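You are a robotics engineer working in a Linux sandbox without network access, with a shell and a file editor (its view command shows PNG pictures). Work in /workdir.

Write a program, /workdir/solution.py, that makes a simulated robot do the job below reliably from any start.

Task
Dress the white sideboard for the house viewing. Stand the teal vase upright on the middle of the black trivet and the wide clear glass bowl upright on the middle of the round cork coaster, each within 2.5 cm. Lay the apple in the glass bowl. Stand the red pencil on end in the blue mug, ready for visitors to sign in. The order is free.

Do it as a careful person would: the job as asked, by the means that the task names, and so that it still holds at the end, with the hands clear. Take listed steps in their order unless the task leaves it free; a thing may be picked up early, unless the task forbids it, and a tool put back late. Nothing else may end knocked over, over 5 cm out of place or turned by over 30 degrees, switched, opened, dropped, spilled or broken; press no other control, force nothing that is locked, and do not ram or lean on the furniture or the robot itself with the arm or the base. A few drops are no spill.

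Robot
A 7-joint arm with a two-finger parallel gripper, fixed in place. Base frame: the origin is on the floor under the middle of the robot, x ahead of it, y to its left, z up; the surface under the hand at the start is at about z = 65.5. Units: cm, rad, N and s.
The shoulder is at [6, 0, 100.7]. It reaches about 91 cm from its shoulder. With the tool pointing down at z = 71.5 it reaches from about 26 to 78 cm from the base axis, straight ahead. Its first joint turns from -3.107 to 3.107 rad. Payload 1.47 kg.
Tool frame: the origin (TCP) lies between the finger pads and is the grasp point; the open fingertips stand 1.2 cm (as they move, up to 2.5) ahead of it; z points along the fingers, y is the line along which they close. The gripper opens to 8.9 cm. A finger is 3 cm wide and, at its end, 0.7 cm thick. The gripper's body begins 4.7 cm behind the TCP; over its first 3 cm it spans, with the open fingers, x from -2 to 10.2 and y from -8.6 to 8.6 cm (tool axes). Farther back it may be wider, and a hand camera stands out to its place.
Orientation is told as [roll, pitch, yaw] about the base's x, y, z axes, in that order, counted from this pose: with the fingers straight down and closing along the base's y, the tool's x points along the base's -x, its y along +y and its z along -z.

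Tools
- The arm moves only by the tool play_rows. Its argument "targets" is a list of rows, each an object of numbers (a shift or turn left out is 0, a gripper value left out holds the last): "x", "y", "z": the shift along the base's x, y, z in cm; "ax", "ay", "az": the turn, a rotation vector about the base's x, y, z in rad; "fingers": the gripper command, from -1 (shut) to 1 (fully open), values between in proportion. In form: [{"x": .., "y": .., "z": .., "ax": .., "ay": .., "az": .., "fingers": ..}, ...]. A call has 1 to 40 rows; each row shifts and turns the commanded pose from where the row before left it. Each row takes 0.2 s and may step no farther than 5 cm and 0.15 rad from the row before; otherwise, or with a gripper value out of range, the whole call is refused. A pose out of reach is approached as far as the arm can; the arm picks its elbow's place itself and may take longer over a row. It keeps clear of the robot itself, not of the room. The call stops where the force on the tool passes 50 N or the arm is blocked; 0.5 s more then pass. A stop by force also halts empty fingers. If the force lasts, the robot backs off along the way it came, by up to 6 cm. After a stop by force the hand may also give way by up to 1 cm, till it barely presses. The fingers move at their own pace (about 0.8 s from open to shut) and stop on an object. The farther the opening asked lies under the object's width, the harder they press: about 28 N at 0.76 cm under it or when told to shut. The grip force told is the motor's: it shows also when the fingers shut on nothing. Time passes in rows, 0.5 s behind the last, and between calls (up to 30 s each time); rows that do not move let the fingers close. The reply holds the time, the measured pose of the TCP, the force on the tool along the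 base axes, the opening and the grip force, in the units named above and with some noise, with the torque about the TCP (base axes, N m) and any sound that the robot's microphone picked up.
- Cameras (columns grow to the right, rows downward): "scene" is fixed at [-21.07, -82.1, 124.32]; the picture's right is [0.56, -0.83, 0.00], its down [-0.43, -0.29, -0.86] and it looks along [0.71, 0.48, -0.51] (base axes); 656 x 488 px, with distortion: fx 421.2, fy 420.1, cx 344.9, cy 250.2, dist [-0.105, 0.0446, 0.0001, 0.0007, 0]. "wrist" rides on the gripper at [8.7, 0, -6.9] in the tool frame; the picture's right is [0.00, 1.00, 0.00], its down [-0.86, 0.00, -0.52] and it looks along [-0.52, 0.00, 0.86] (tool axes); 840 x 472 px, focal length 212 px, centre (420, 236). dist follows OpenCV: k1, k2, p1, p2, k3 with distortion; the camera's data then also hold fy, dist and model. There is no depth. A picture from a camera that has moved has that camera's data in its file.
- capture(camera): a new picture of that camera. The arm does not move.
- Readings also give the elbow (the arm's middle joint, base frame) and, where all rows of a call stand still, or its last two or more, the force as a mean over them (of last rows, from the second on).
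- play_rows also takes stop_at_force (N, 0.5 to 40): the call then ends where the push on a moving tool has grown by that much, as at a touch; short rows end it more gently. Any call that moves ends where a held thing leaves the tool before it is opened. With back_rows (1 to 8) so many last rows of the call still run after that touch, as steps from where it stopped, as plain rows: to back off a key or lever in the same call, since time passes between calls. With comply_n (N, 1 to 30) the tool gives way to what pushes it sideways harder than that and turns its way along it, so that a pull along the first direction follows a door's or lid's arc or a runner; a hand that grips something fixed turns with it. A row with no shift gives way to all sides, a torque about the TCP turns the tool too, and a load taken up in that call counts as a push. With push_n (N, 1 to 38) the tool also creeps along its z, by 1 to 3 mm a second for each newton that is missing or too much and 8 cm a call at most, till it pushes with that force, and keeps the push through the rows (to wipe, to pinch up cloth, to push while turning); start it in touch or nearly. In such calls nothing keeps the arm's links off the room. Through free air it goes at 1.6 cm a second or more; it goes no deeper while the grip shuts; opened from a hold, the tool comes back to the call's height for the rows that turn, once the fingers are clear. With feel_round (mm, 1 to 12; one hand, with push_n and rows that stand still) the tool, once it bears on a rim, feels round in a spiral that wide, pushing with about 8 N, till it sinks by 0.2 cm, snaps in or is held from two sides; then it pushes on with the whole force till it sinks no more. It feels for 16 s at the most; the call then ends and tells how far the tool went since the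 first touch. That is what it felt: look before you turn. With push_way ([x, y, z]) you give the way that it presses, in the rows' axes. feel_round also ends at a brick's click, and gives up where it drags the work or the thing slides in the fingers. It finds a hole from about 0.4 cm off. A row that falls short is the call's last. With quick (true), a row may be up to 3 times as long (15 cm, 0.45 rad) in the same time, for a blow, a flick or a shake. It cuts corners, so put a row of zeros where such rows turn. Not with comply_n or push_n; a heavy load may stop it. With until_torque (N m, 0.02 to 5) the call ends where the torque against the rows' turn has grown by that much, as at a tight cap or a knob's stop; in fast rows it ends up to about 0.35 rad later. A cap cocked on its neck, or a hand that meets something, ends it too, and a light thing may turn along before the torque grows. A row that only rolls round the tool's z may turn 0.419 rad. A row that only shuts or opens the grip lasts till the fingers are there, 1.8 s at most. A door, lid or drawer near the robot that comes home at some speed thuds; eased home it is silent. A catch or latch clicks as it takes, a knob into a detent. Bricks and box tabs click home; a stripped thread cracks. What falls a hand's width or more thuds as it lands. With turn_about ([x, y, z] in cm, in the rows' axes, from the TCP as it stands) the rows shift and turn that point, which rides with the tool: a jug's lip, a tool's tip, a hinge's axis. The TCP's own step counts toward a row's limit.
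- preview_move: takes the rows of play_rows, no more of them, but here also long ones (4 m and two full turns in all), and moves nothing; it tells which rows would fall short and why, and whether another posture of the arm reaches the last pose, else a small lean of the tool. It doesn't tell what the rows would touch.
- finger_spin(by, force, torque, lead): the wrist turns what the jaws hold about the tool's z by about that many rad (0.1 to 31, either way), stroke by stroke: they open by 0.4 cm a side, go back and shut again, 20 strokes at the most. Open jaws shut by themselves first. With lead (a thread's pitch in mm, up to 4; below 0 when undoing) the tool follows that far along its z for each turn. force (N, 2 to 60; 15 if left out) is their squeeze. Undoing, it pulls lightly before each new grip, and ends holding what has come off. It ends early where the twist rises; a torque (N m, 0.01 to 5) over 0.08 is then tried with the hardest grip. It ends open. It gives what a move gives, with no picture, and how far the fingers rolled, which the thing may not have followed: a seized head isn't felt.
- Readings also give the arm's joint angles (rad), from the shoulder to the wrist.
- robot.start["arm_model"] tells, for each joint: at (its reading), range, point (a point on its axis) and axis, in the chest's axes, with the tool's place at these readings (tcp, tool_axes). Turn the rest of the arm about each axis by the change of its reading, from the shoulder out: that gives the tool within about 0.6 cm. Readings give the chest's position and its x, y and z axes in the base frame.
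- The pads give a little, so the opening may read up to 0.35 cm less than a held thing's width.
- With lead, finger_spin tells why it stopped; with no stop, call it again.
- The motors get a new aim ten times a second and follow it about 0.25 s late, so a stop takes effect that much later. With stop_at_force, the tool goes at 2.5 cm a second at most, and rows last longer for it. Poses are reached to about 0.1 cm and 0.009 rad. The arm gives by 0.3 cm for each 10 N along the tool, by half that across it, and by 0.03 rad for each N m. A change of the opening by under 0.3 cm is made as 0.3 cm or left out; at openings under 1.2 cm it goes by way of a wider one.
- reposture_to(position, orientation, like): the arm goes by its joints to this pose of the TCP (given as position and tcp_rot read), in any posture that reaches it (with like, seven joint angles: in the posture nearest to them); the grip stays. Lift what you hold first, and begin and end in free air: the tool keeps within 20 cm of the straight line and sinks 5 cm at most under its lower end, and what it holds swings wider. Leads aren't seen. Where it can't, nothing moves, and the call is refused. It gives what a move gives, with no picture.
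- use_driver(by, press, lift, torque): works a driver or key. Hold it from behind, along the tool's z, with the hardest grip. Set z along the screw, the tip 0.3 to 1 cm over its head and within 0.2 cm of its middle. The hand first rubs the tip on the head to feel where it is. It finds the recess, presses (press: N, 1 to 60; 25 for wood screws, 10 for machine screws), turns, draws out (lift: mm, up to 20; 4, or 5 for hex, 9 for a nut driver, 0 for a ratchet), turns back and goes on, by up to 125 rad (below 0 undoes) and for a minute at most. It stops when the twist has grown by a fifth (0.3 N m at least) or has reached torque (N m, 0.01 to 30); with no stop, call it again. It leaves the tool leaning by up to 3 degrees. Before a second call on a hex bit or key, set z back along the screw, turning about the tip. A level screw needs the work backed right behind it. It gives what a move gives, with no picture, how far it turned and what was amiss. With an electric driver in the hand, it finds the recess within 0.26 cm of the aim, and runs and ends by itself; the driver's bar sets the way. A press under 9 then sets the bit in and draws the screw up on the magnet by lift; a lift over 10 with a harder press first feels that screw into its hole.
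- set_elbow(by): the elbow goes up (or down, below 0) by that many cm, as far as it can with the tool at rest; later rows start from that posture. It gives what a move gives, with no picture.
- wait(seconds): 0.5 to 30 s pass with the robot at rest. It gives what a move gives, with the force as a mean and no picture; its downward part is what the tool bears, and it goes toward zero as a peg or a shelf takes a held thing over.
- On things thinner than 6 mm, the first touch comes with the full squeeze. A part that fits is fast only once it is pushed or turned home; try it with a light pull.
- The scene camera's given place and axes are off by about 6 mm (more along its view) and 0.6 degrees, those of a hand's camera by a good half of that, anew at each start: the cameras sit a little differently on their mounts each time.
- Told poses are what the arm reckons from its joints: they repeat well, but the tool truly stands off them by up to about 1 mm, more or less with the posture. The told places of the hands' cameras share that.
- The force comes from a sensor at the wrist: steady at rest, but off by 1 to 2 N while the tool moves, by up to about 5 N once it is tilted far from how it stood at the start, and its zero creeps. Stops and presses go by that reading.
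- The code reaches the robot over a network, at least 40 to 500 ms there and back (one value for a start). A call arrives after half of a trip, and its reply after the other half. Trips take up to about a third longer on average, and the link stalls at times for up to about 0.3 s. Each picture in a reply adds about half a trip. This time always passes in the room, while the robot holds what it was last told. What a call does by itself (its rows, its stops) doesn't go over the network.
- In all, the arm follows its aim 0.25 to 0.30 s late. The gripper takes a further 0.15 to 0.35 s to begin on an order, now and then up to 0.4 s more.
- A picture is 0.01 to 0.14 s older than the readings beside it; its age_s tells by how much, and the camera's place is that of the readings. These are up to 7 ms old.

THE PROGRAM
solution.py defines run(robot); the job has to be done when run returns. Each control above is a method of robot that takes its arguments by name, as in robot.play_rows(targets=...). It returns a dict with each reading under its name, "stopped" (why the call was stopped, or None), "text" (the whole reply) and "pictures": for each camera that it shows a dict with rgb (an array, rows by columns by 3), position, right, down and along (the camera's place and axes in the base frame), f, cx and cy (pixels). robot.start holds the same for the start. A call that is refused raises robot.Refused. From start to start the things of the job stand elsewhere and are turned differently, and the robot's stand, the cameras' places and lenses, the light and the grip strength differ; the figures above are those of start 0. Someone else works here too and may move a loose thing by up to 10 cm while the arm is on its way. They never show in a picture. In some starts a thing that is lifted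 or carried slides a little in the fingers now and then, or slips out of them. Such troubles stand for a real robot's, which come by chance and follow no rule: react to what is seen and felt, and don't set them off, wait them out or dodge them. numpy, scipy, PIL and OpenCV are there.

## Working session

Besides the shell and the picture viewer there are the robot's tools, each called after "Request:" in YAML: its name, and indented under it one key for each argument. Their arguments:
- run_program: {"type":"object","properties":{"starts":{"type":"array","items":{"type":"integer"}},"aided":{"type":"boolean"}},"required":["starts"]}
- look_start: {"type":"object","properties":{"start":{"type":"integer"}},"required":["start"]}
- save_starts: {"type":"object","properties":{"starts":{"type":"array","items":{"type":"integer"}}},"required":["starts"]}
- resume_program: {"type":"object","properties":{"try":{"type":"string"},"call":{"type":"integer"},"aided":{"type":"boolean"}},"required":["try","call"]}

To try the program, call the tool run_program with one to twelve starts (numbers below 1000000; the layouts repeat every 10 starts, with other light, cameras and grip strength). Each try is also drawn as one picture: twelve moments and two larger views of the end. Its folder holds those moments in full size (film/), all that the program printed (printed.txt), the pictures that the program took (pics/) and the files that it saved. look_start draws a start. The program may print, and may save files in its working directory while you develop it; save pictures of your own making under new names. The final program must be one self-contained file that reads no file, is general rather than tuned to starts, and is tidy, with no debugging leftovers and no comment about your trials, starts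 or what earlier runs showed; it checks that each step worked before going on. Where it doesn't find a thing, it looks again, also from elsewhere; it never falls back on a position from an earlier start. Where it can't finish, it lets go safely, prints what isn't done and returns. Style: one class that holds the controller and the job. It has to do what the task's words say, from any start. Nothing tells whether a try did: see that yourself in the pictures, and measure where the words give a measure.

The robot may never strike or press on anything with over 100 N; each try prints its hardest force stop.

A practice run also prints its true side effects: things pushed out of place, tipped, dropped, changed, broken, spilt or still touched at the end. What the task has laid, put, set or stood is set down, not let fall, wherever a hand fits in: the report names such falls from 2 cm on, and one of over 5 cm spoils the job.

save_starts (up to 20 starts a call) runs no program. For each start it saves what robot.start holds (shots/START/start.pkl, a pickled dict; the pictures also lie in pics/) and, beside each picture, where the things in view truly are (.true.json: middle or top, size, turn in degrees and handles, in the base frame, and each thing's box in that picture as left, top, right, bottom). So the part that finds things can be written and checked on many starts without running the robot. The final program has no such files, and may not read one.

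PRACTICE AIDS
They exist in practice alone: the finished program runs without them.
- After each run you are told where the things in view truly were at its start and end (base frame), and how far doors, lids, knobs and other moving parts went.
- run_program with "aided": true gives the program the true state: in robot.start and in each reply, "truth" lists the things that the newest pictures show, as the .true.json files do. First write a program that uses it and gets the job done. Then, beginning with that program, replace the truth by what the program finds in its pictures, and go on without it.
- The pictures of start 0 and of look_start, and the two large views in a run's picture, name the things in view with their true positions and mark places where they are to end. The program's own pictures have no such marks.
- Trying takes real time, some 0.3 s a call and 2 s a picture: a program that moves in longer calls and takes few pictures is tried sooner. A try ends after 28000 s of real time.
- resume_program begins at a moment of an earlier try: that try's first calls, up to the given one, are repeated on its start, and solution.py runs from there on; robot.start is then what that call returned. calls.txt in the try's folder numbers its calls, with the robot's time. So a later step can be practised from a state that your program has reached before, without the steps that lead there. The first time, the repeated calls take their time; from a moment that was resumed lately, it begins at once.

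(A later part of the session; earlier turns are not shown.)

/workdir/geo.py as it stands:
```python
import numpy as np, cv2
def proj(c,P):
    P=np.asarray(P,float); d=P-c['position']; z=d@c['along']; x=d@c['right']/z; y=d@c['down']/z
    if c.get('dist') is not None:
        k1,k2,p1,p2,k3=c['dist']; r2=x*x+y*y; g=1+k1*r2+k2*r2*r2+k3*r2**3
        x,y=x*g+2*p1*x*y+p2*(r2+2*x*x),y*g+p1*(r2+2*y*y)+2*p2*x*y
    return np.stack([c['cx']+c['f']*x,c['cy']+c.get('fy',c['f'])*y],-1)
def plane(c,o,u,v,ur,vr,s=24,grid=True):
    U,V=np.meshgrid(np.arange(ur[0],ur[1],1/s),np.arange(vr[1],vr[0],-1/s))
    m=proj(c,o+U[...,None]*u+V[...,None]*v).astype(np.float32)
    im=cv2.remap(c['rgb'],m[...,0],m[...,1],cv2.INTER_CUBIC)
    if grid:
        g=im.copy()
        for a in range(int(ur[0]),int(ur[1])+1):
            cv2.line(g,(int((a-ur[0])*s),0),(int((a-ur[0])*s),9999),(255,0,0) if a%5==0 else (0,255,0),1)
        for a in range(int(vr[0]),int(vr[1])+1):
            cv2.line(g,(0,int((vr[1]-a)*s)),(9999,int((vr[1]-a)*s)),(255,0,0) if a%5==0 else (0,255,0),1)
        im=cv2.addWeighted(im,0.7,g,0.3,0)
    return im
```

View /workdir/viz/a.png

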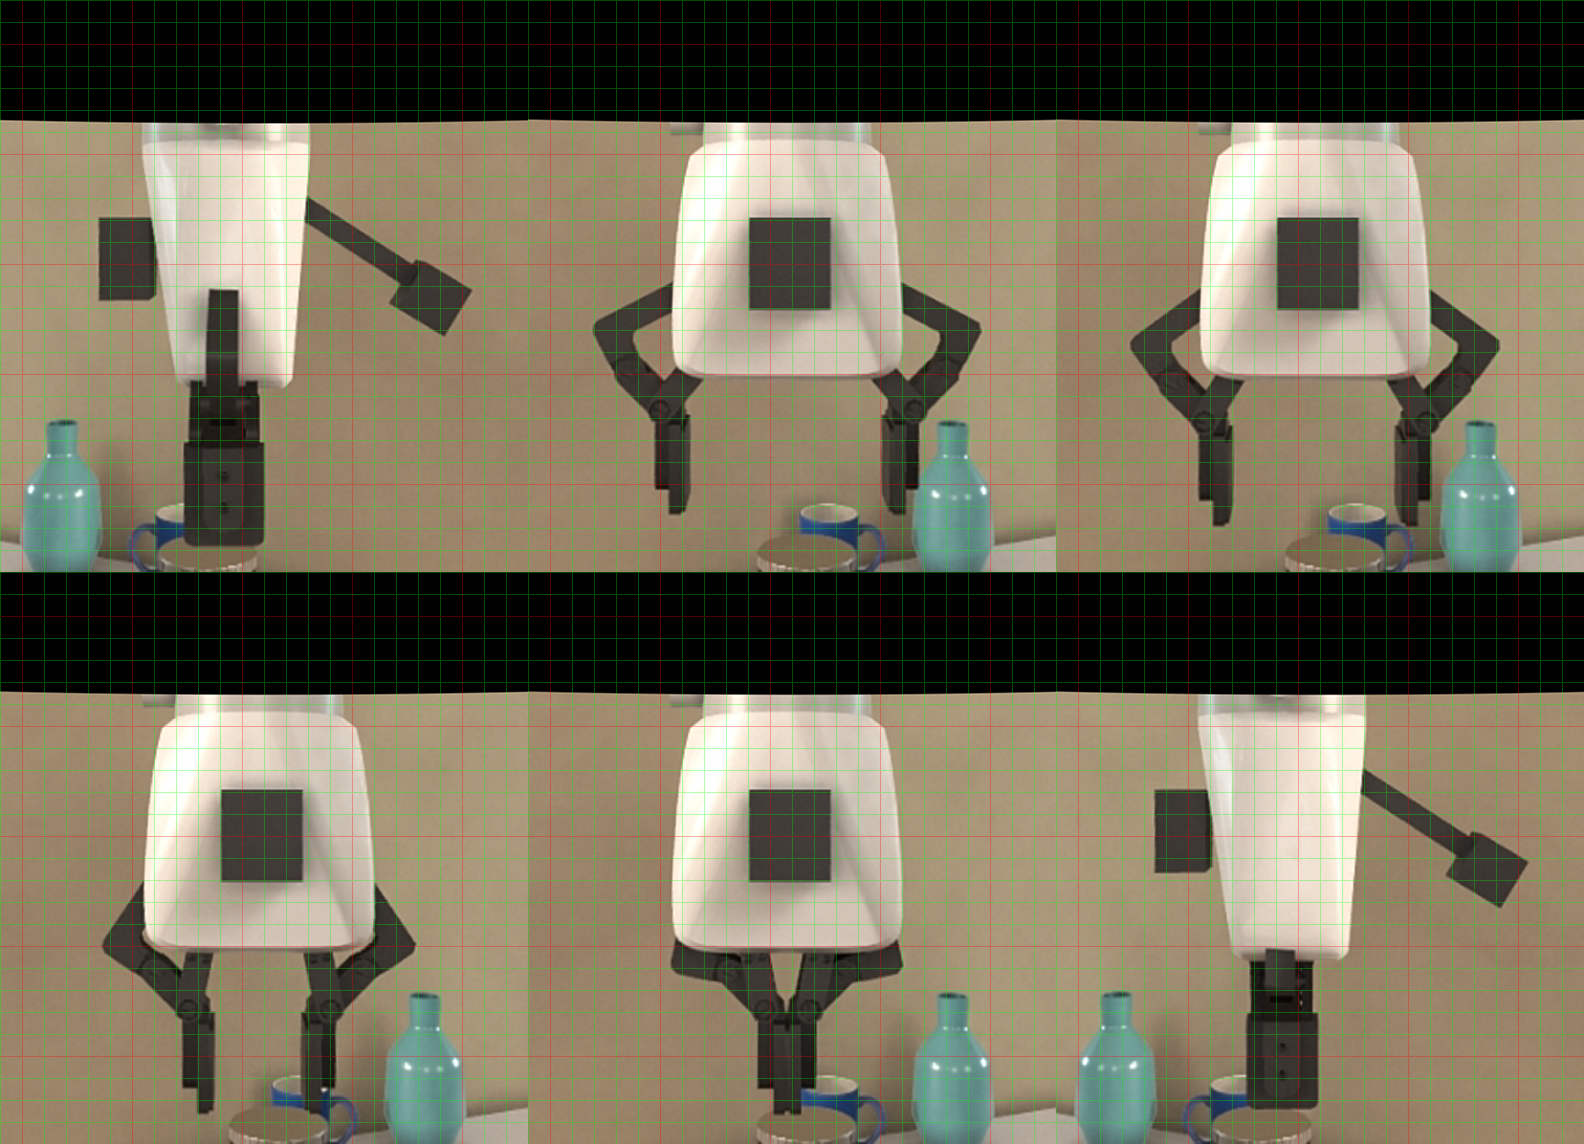

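```bash
cd /workdir; python3 -c "
import pickle
from geo import *; from base import *
L=pickle.load(open('runs/003_start4/log.pkl','rb'))
W=[(r,p,t) for c,r,p,t in L if c=='wrist']
print(len(W))
ims=[cv2.resize(W[i][1]['rgb'],None,fx=1,fy=1) for i in (4,5,7,8,10,11,12,13)]
cv2.imwrite('viz/a.png',np.vstack([np.hstack(ims[i:i+2]) for i in (0,2,4,6)])[:,:,::-1])
"
```

```text
14
```

View /workdir/viz/a.png

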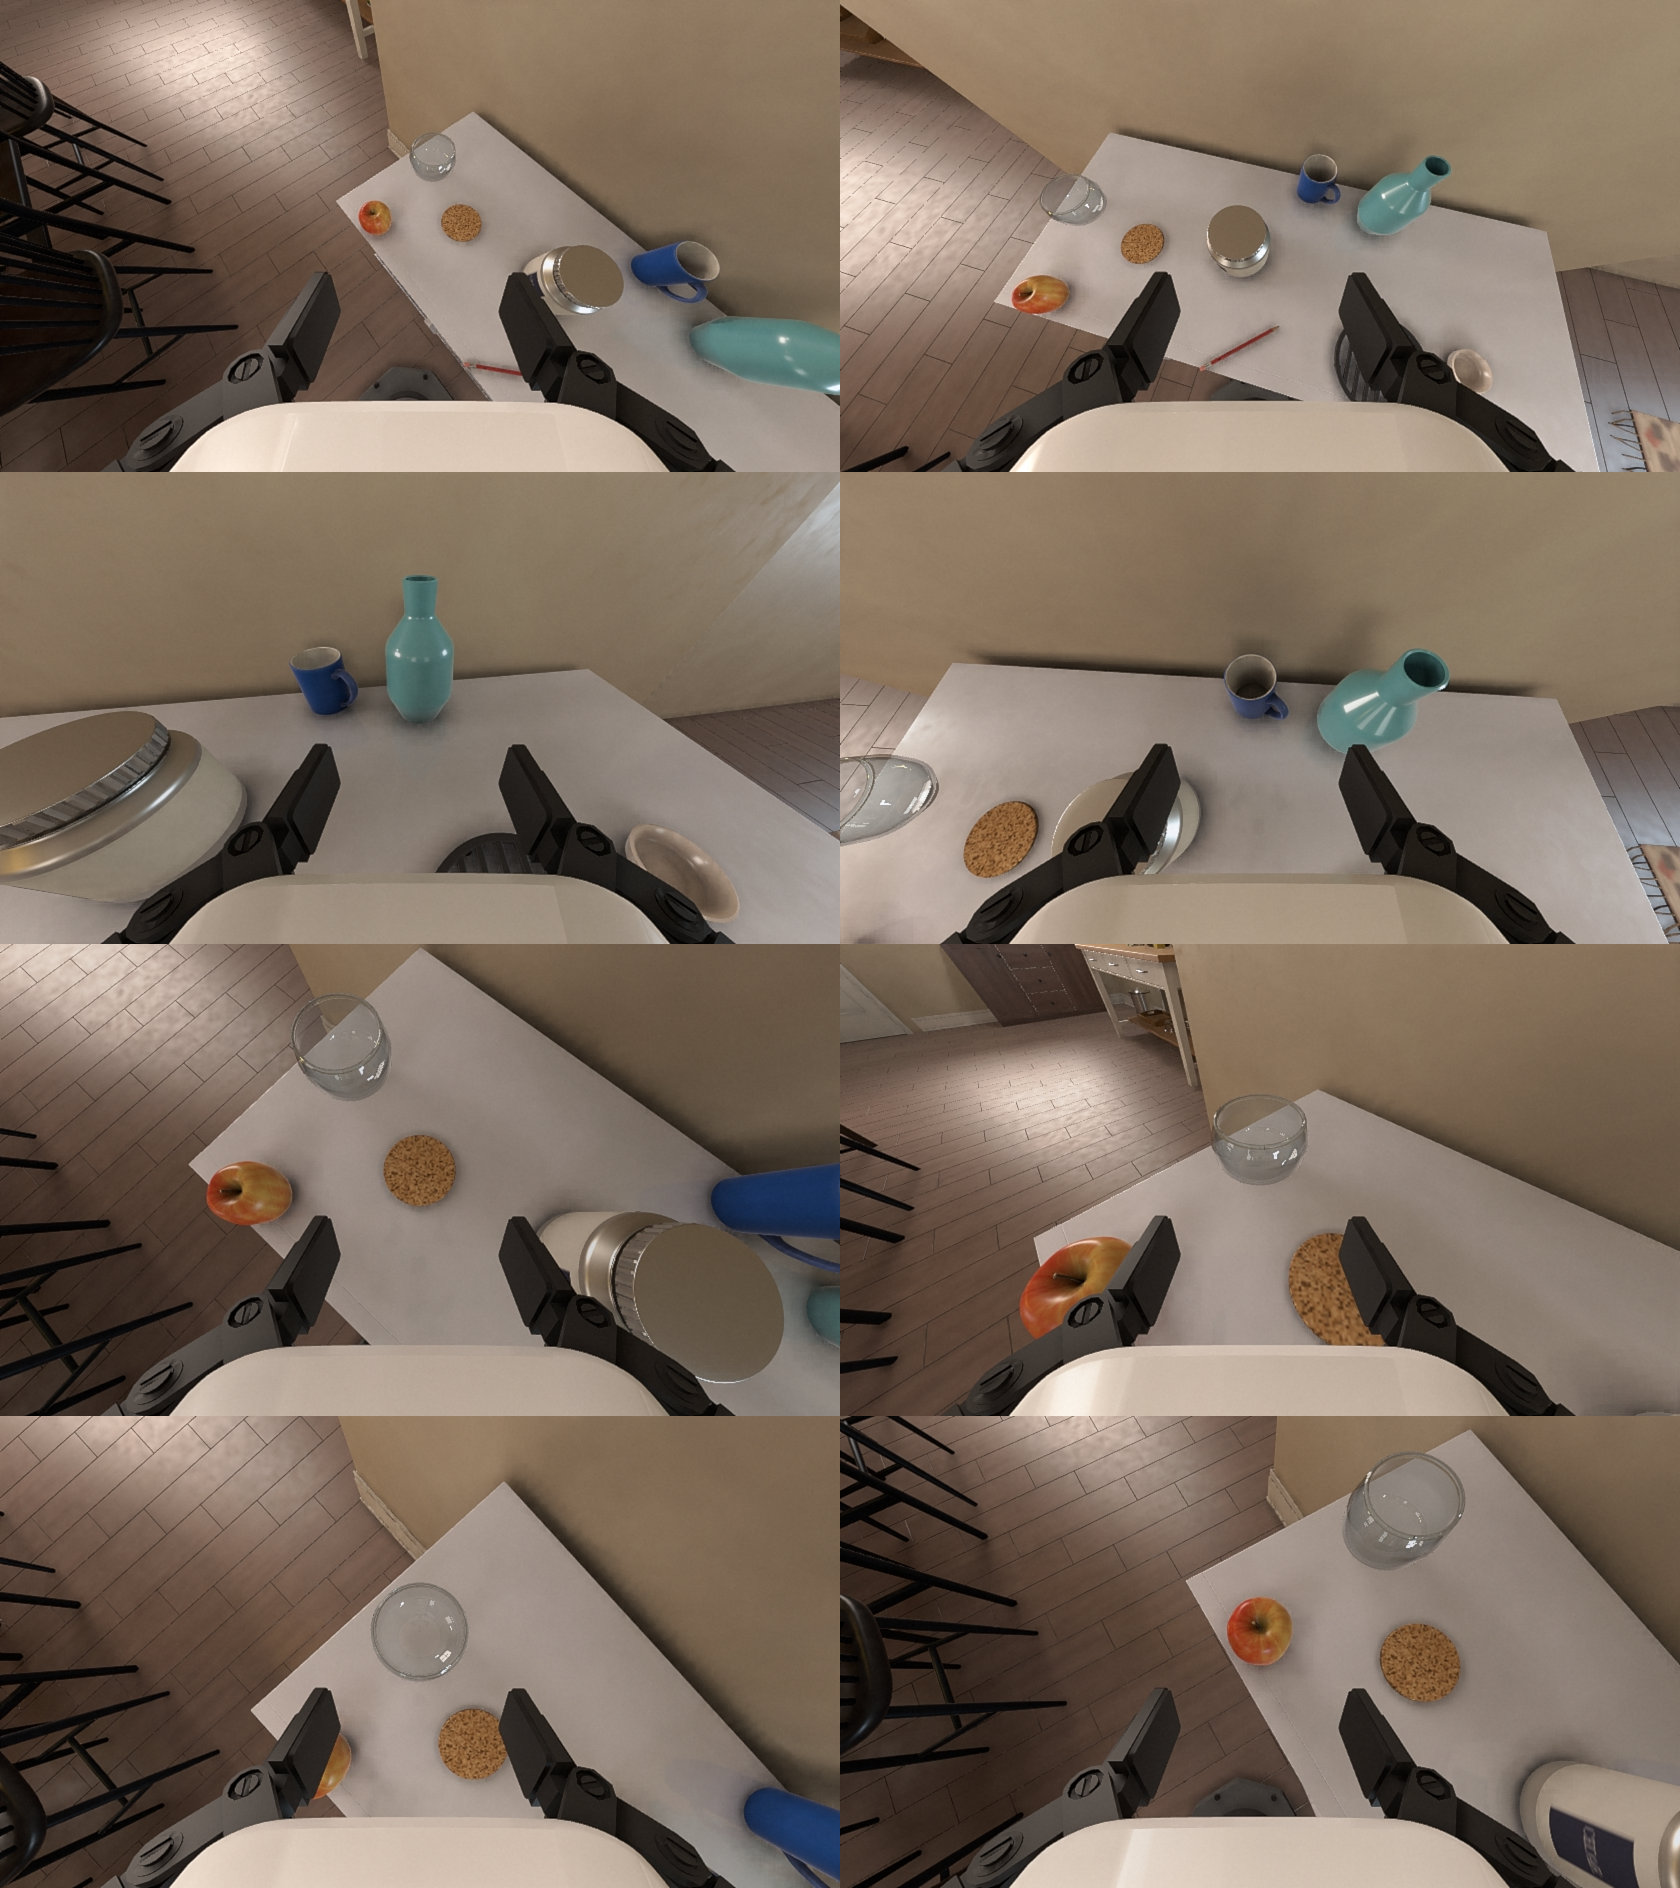

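```bash
cd /workdir; python3 -c "
import pickle,json
from geo import *; from base import *
L=pickle.load(open('runs/003_start4/log.pkl','rb'))
W=[(r,p,t) for c,r,p,t in L if c=='wrist']
Z=np.array([0,0,1.])
def side(c,xy,ur,vr,s):
    o=np.array([*xy,65.5]); d=o-c['position']; d[2]=0; d/=np.linalg.norm(d); u=np.cross(d,Z)
    return plane(c,o,u,Z,ur,vr,s)
def top(c,xy,z,s=36):
    return plane(c,np.array([*xy,z]),np.array([0,-1.,0]),np.array([1.,0,0]),(-7,7),(-7,7),s)
s8=pickle.load(open('shots/8/start.pkl','rb'))['pictures']['scene']
s2=pickle.load(open('shots/2/start.pkl','rb'))['pictures']['scene']
a=[side(W[11][1],(59.4,58.4),(-7,7),(-3,11),36),side(s8,(11.3,72.7),(-7,7),(-3,11),36),top(W[12][1],(59.4,58.4),73.5)]
b=[side(W[7][1],(75.1,-10.6),(-7,7),(-3,25),18),side(s8,(36.8,38.2),(-7,7),(-3,25),18),side(s8,(18.7,42.2),(-7,7),(-3,11),36),top(W[8][1],(78.1,3.8),75)]
print(W[7][1]['position'],W[11][1]['position'],W[12][1]['position'])
cv2.imwrite('viz/a.png',np.vstack([np.hstack(a),np.hstack(b)])[:,:,::-1])
"
```

```text
[46.04 -6.04 91.71] [45.28 43.14 87.43] [57.86 56.8  96.47]
```

View /workdir/viz/a.png

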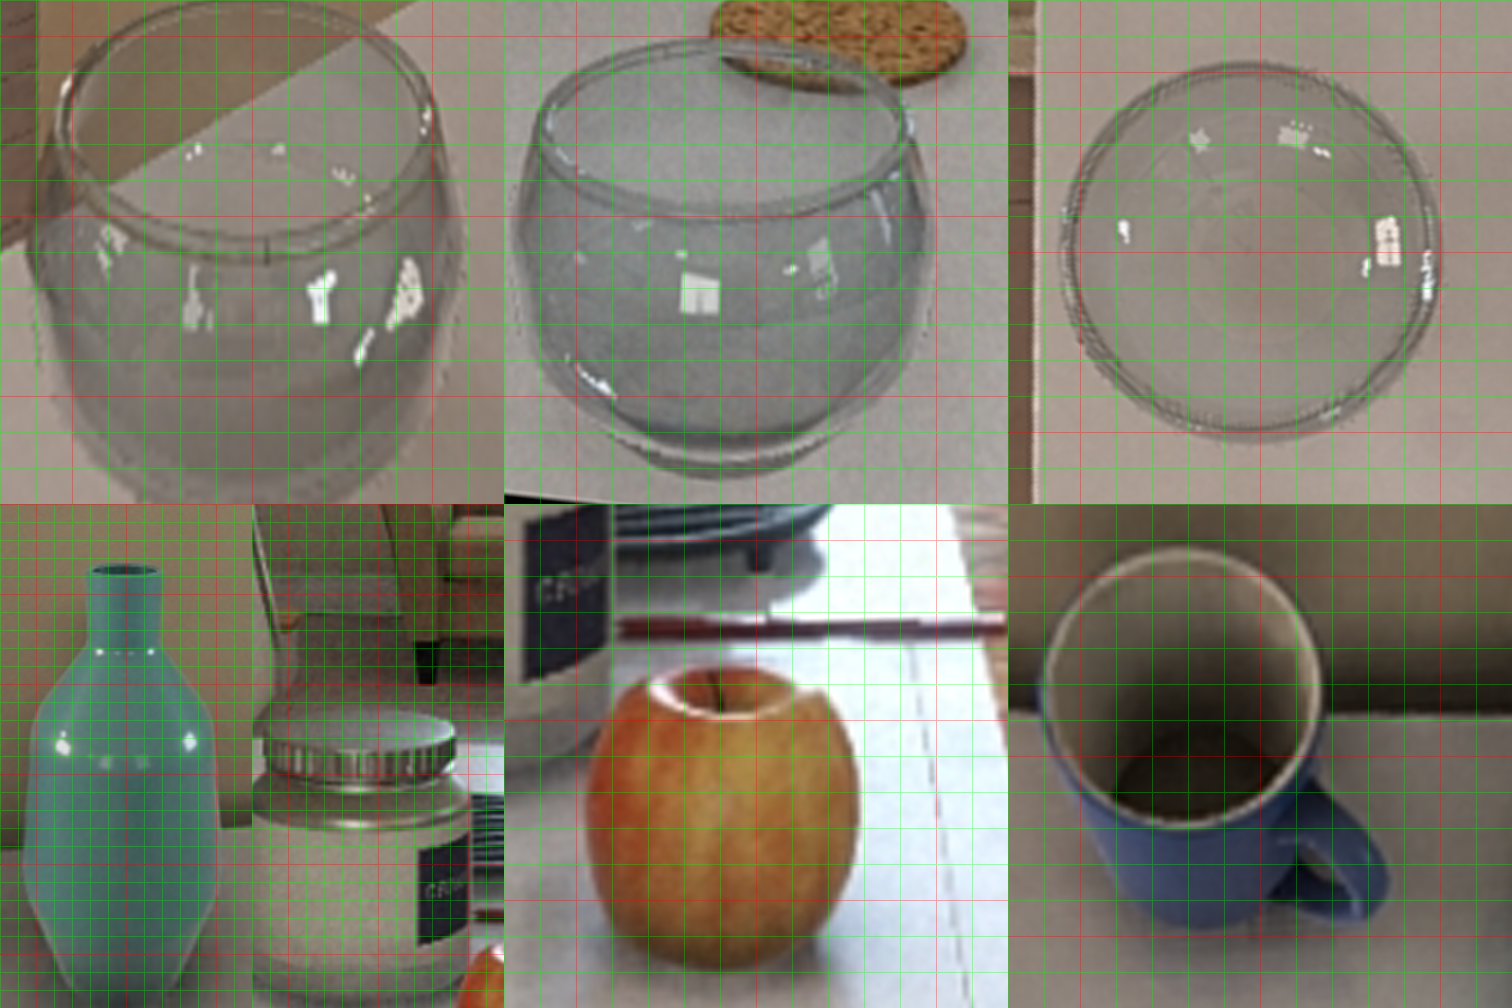

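```bash
cd /workdir; python3 -c "
import pickle,json
from geo import *; from base import *
ims=[]
for s in (7,9,2,4,13,15):
    d=pickle.load(open(f'shots/{s}/start.pkl','rb'))
    im=plane(d['pictures']['wrist'],np.array([0,0,65.5]),np.array([0,-1.,0]),np.array([1.,0,0]),(-100,80),(-10,100),4,grid=False)
    for a in range(-100,80,10): cv2.line(im,((a+100)*4,0),((a+100)*4,6),(255,255,0) if a%50 else (255,0,0),1)
    for a in range(-10,100,10): cv2.line(im,(0,(100-a)*4),(6,(100-a)*4),(255,255,0) if a%50 else (255,0,0),1)
    ims.append(im)
cv2.imwrite('viz/a.png',np.vstack([np.hstack(ims[i:i+2]) for i in (0,2,4)])[:,:,::-1])
"
```

```text
(no output)
```

View /workdir/viz/a.png

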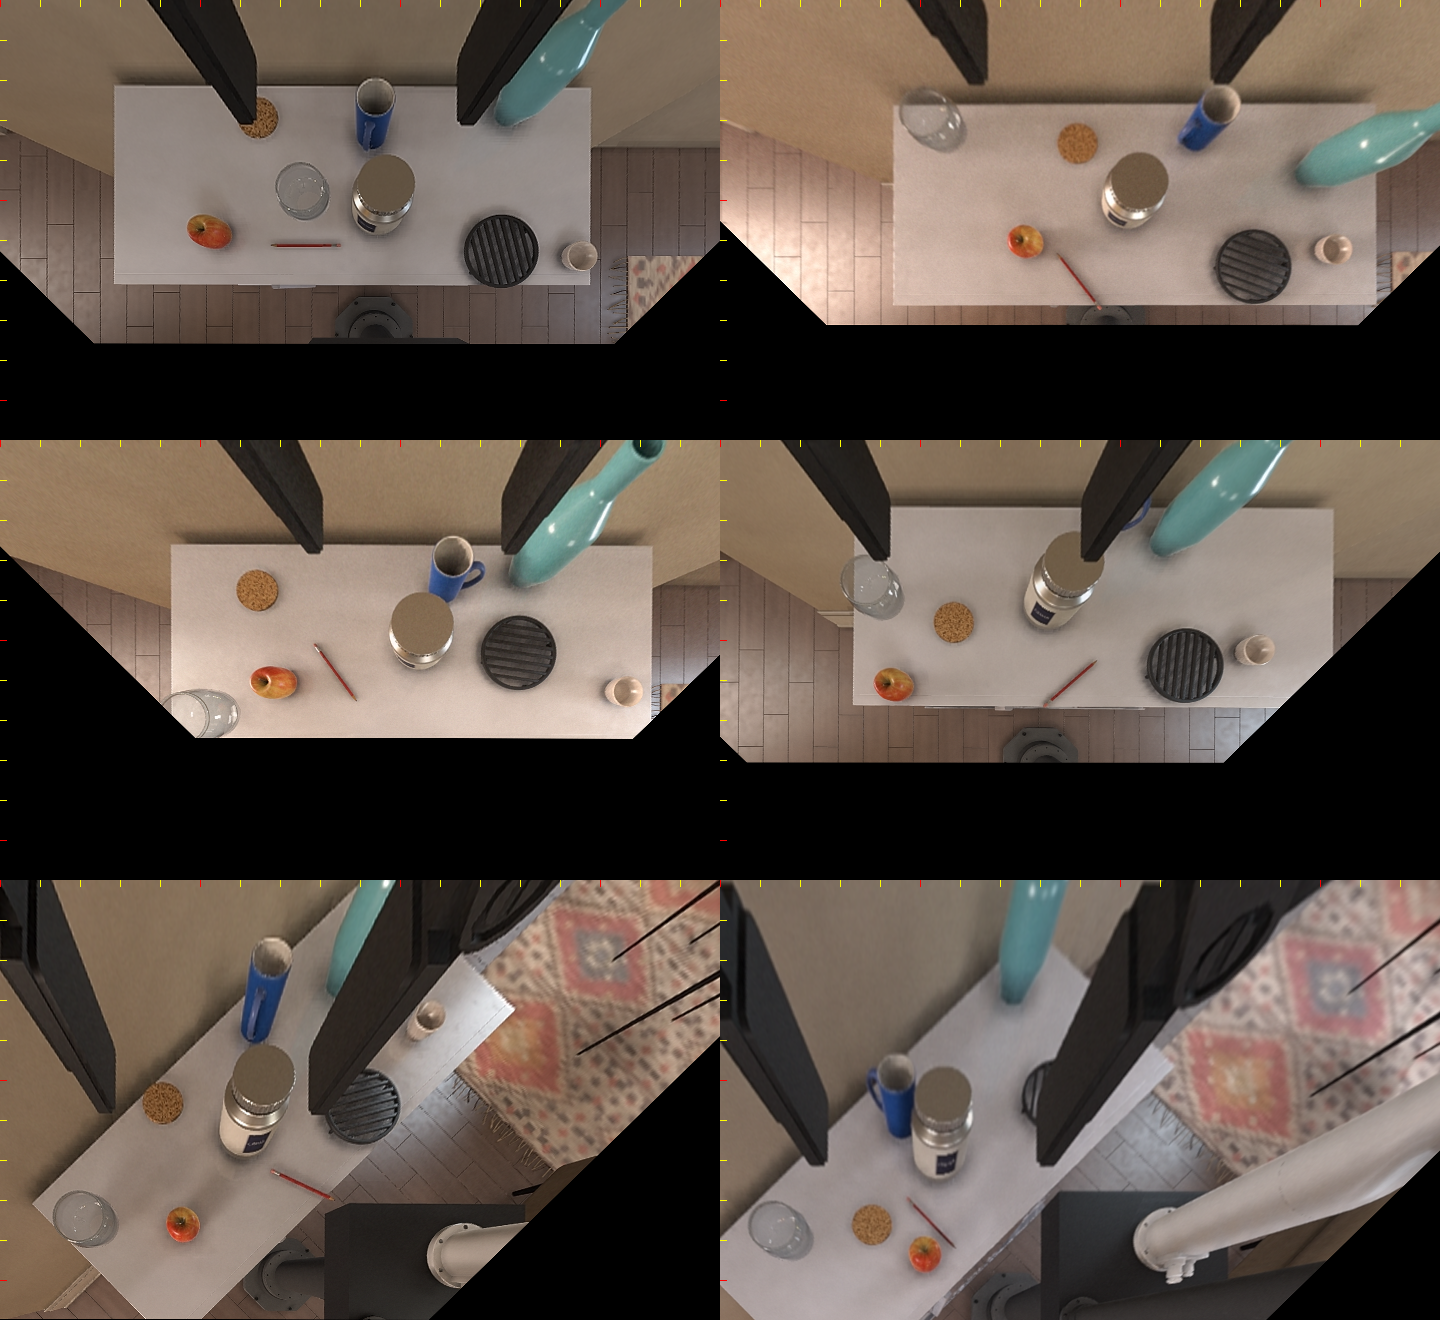

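```bash
cd /workdir; python3 -c "
import pickle,json
from geo import *; from base import *
ims=[]
for s,c in ((13,'wrist'),(15,'wrist'),(3,'wrist'),(1,'wrist'),(3,'scene'),(5,'scene')):
    d=pickle.load(open(f'shots/{s}/start.pkl','rb'))
    im=plane(d['pictures'][c],np.array([0,0,74.]),np.array([0,-1.,0]),np.array([1.,0,0]),(-30,30),(-30,30),7,grid=False)
    im=np.clip(im*1.8,0,255).astype(np.uint8)
    for a in range(-30,30,10):
        cv2.line(im,((a+30)*7,0),((a+30)*7,420),(0,160,0) if a else (255,0,0),1); cv2.line(im,(0,(30-a)*7),(420,(30-a)*7),(0,160,0) if a else (255,0,0),1)
    ims.append(im)
cv2.imwrite('viz/a.png',np.vstack([np.hstack(ims[i:i+3]) for i in (0,3)])[:,:,::-1])
"
```

```text
(no output)
```

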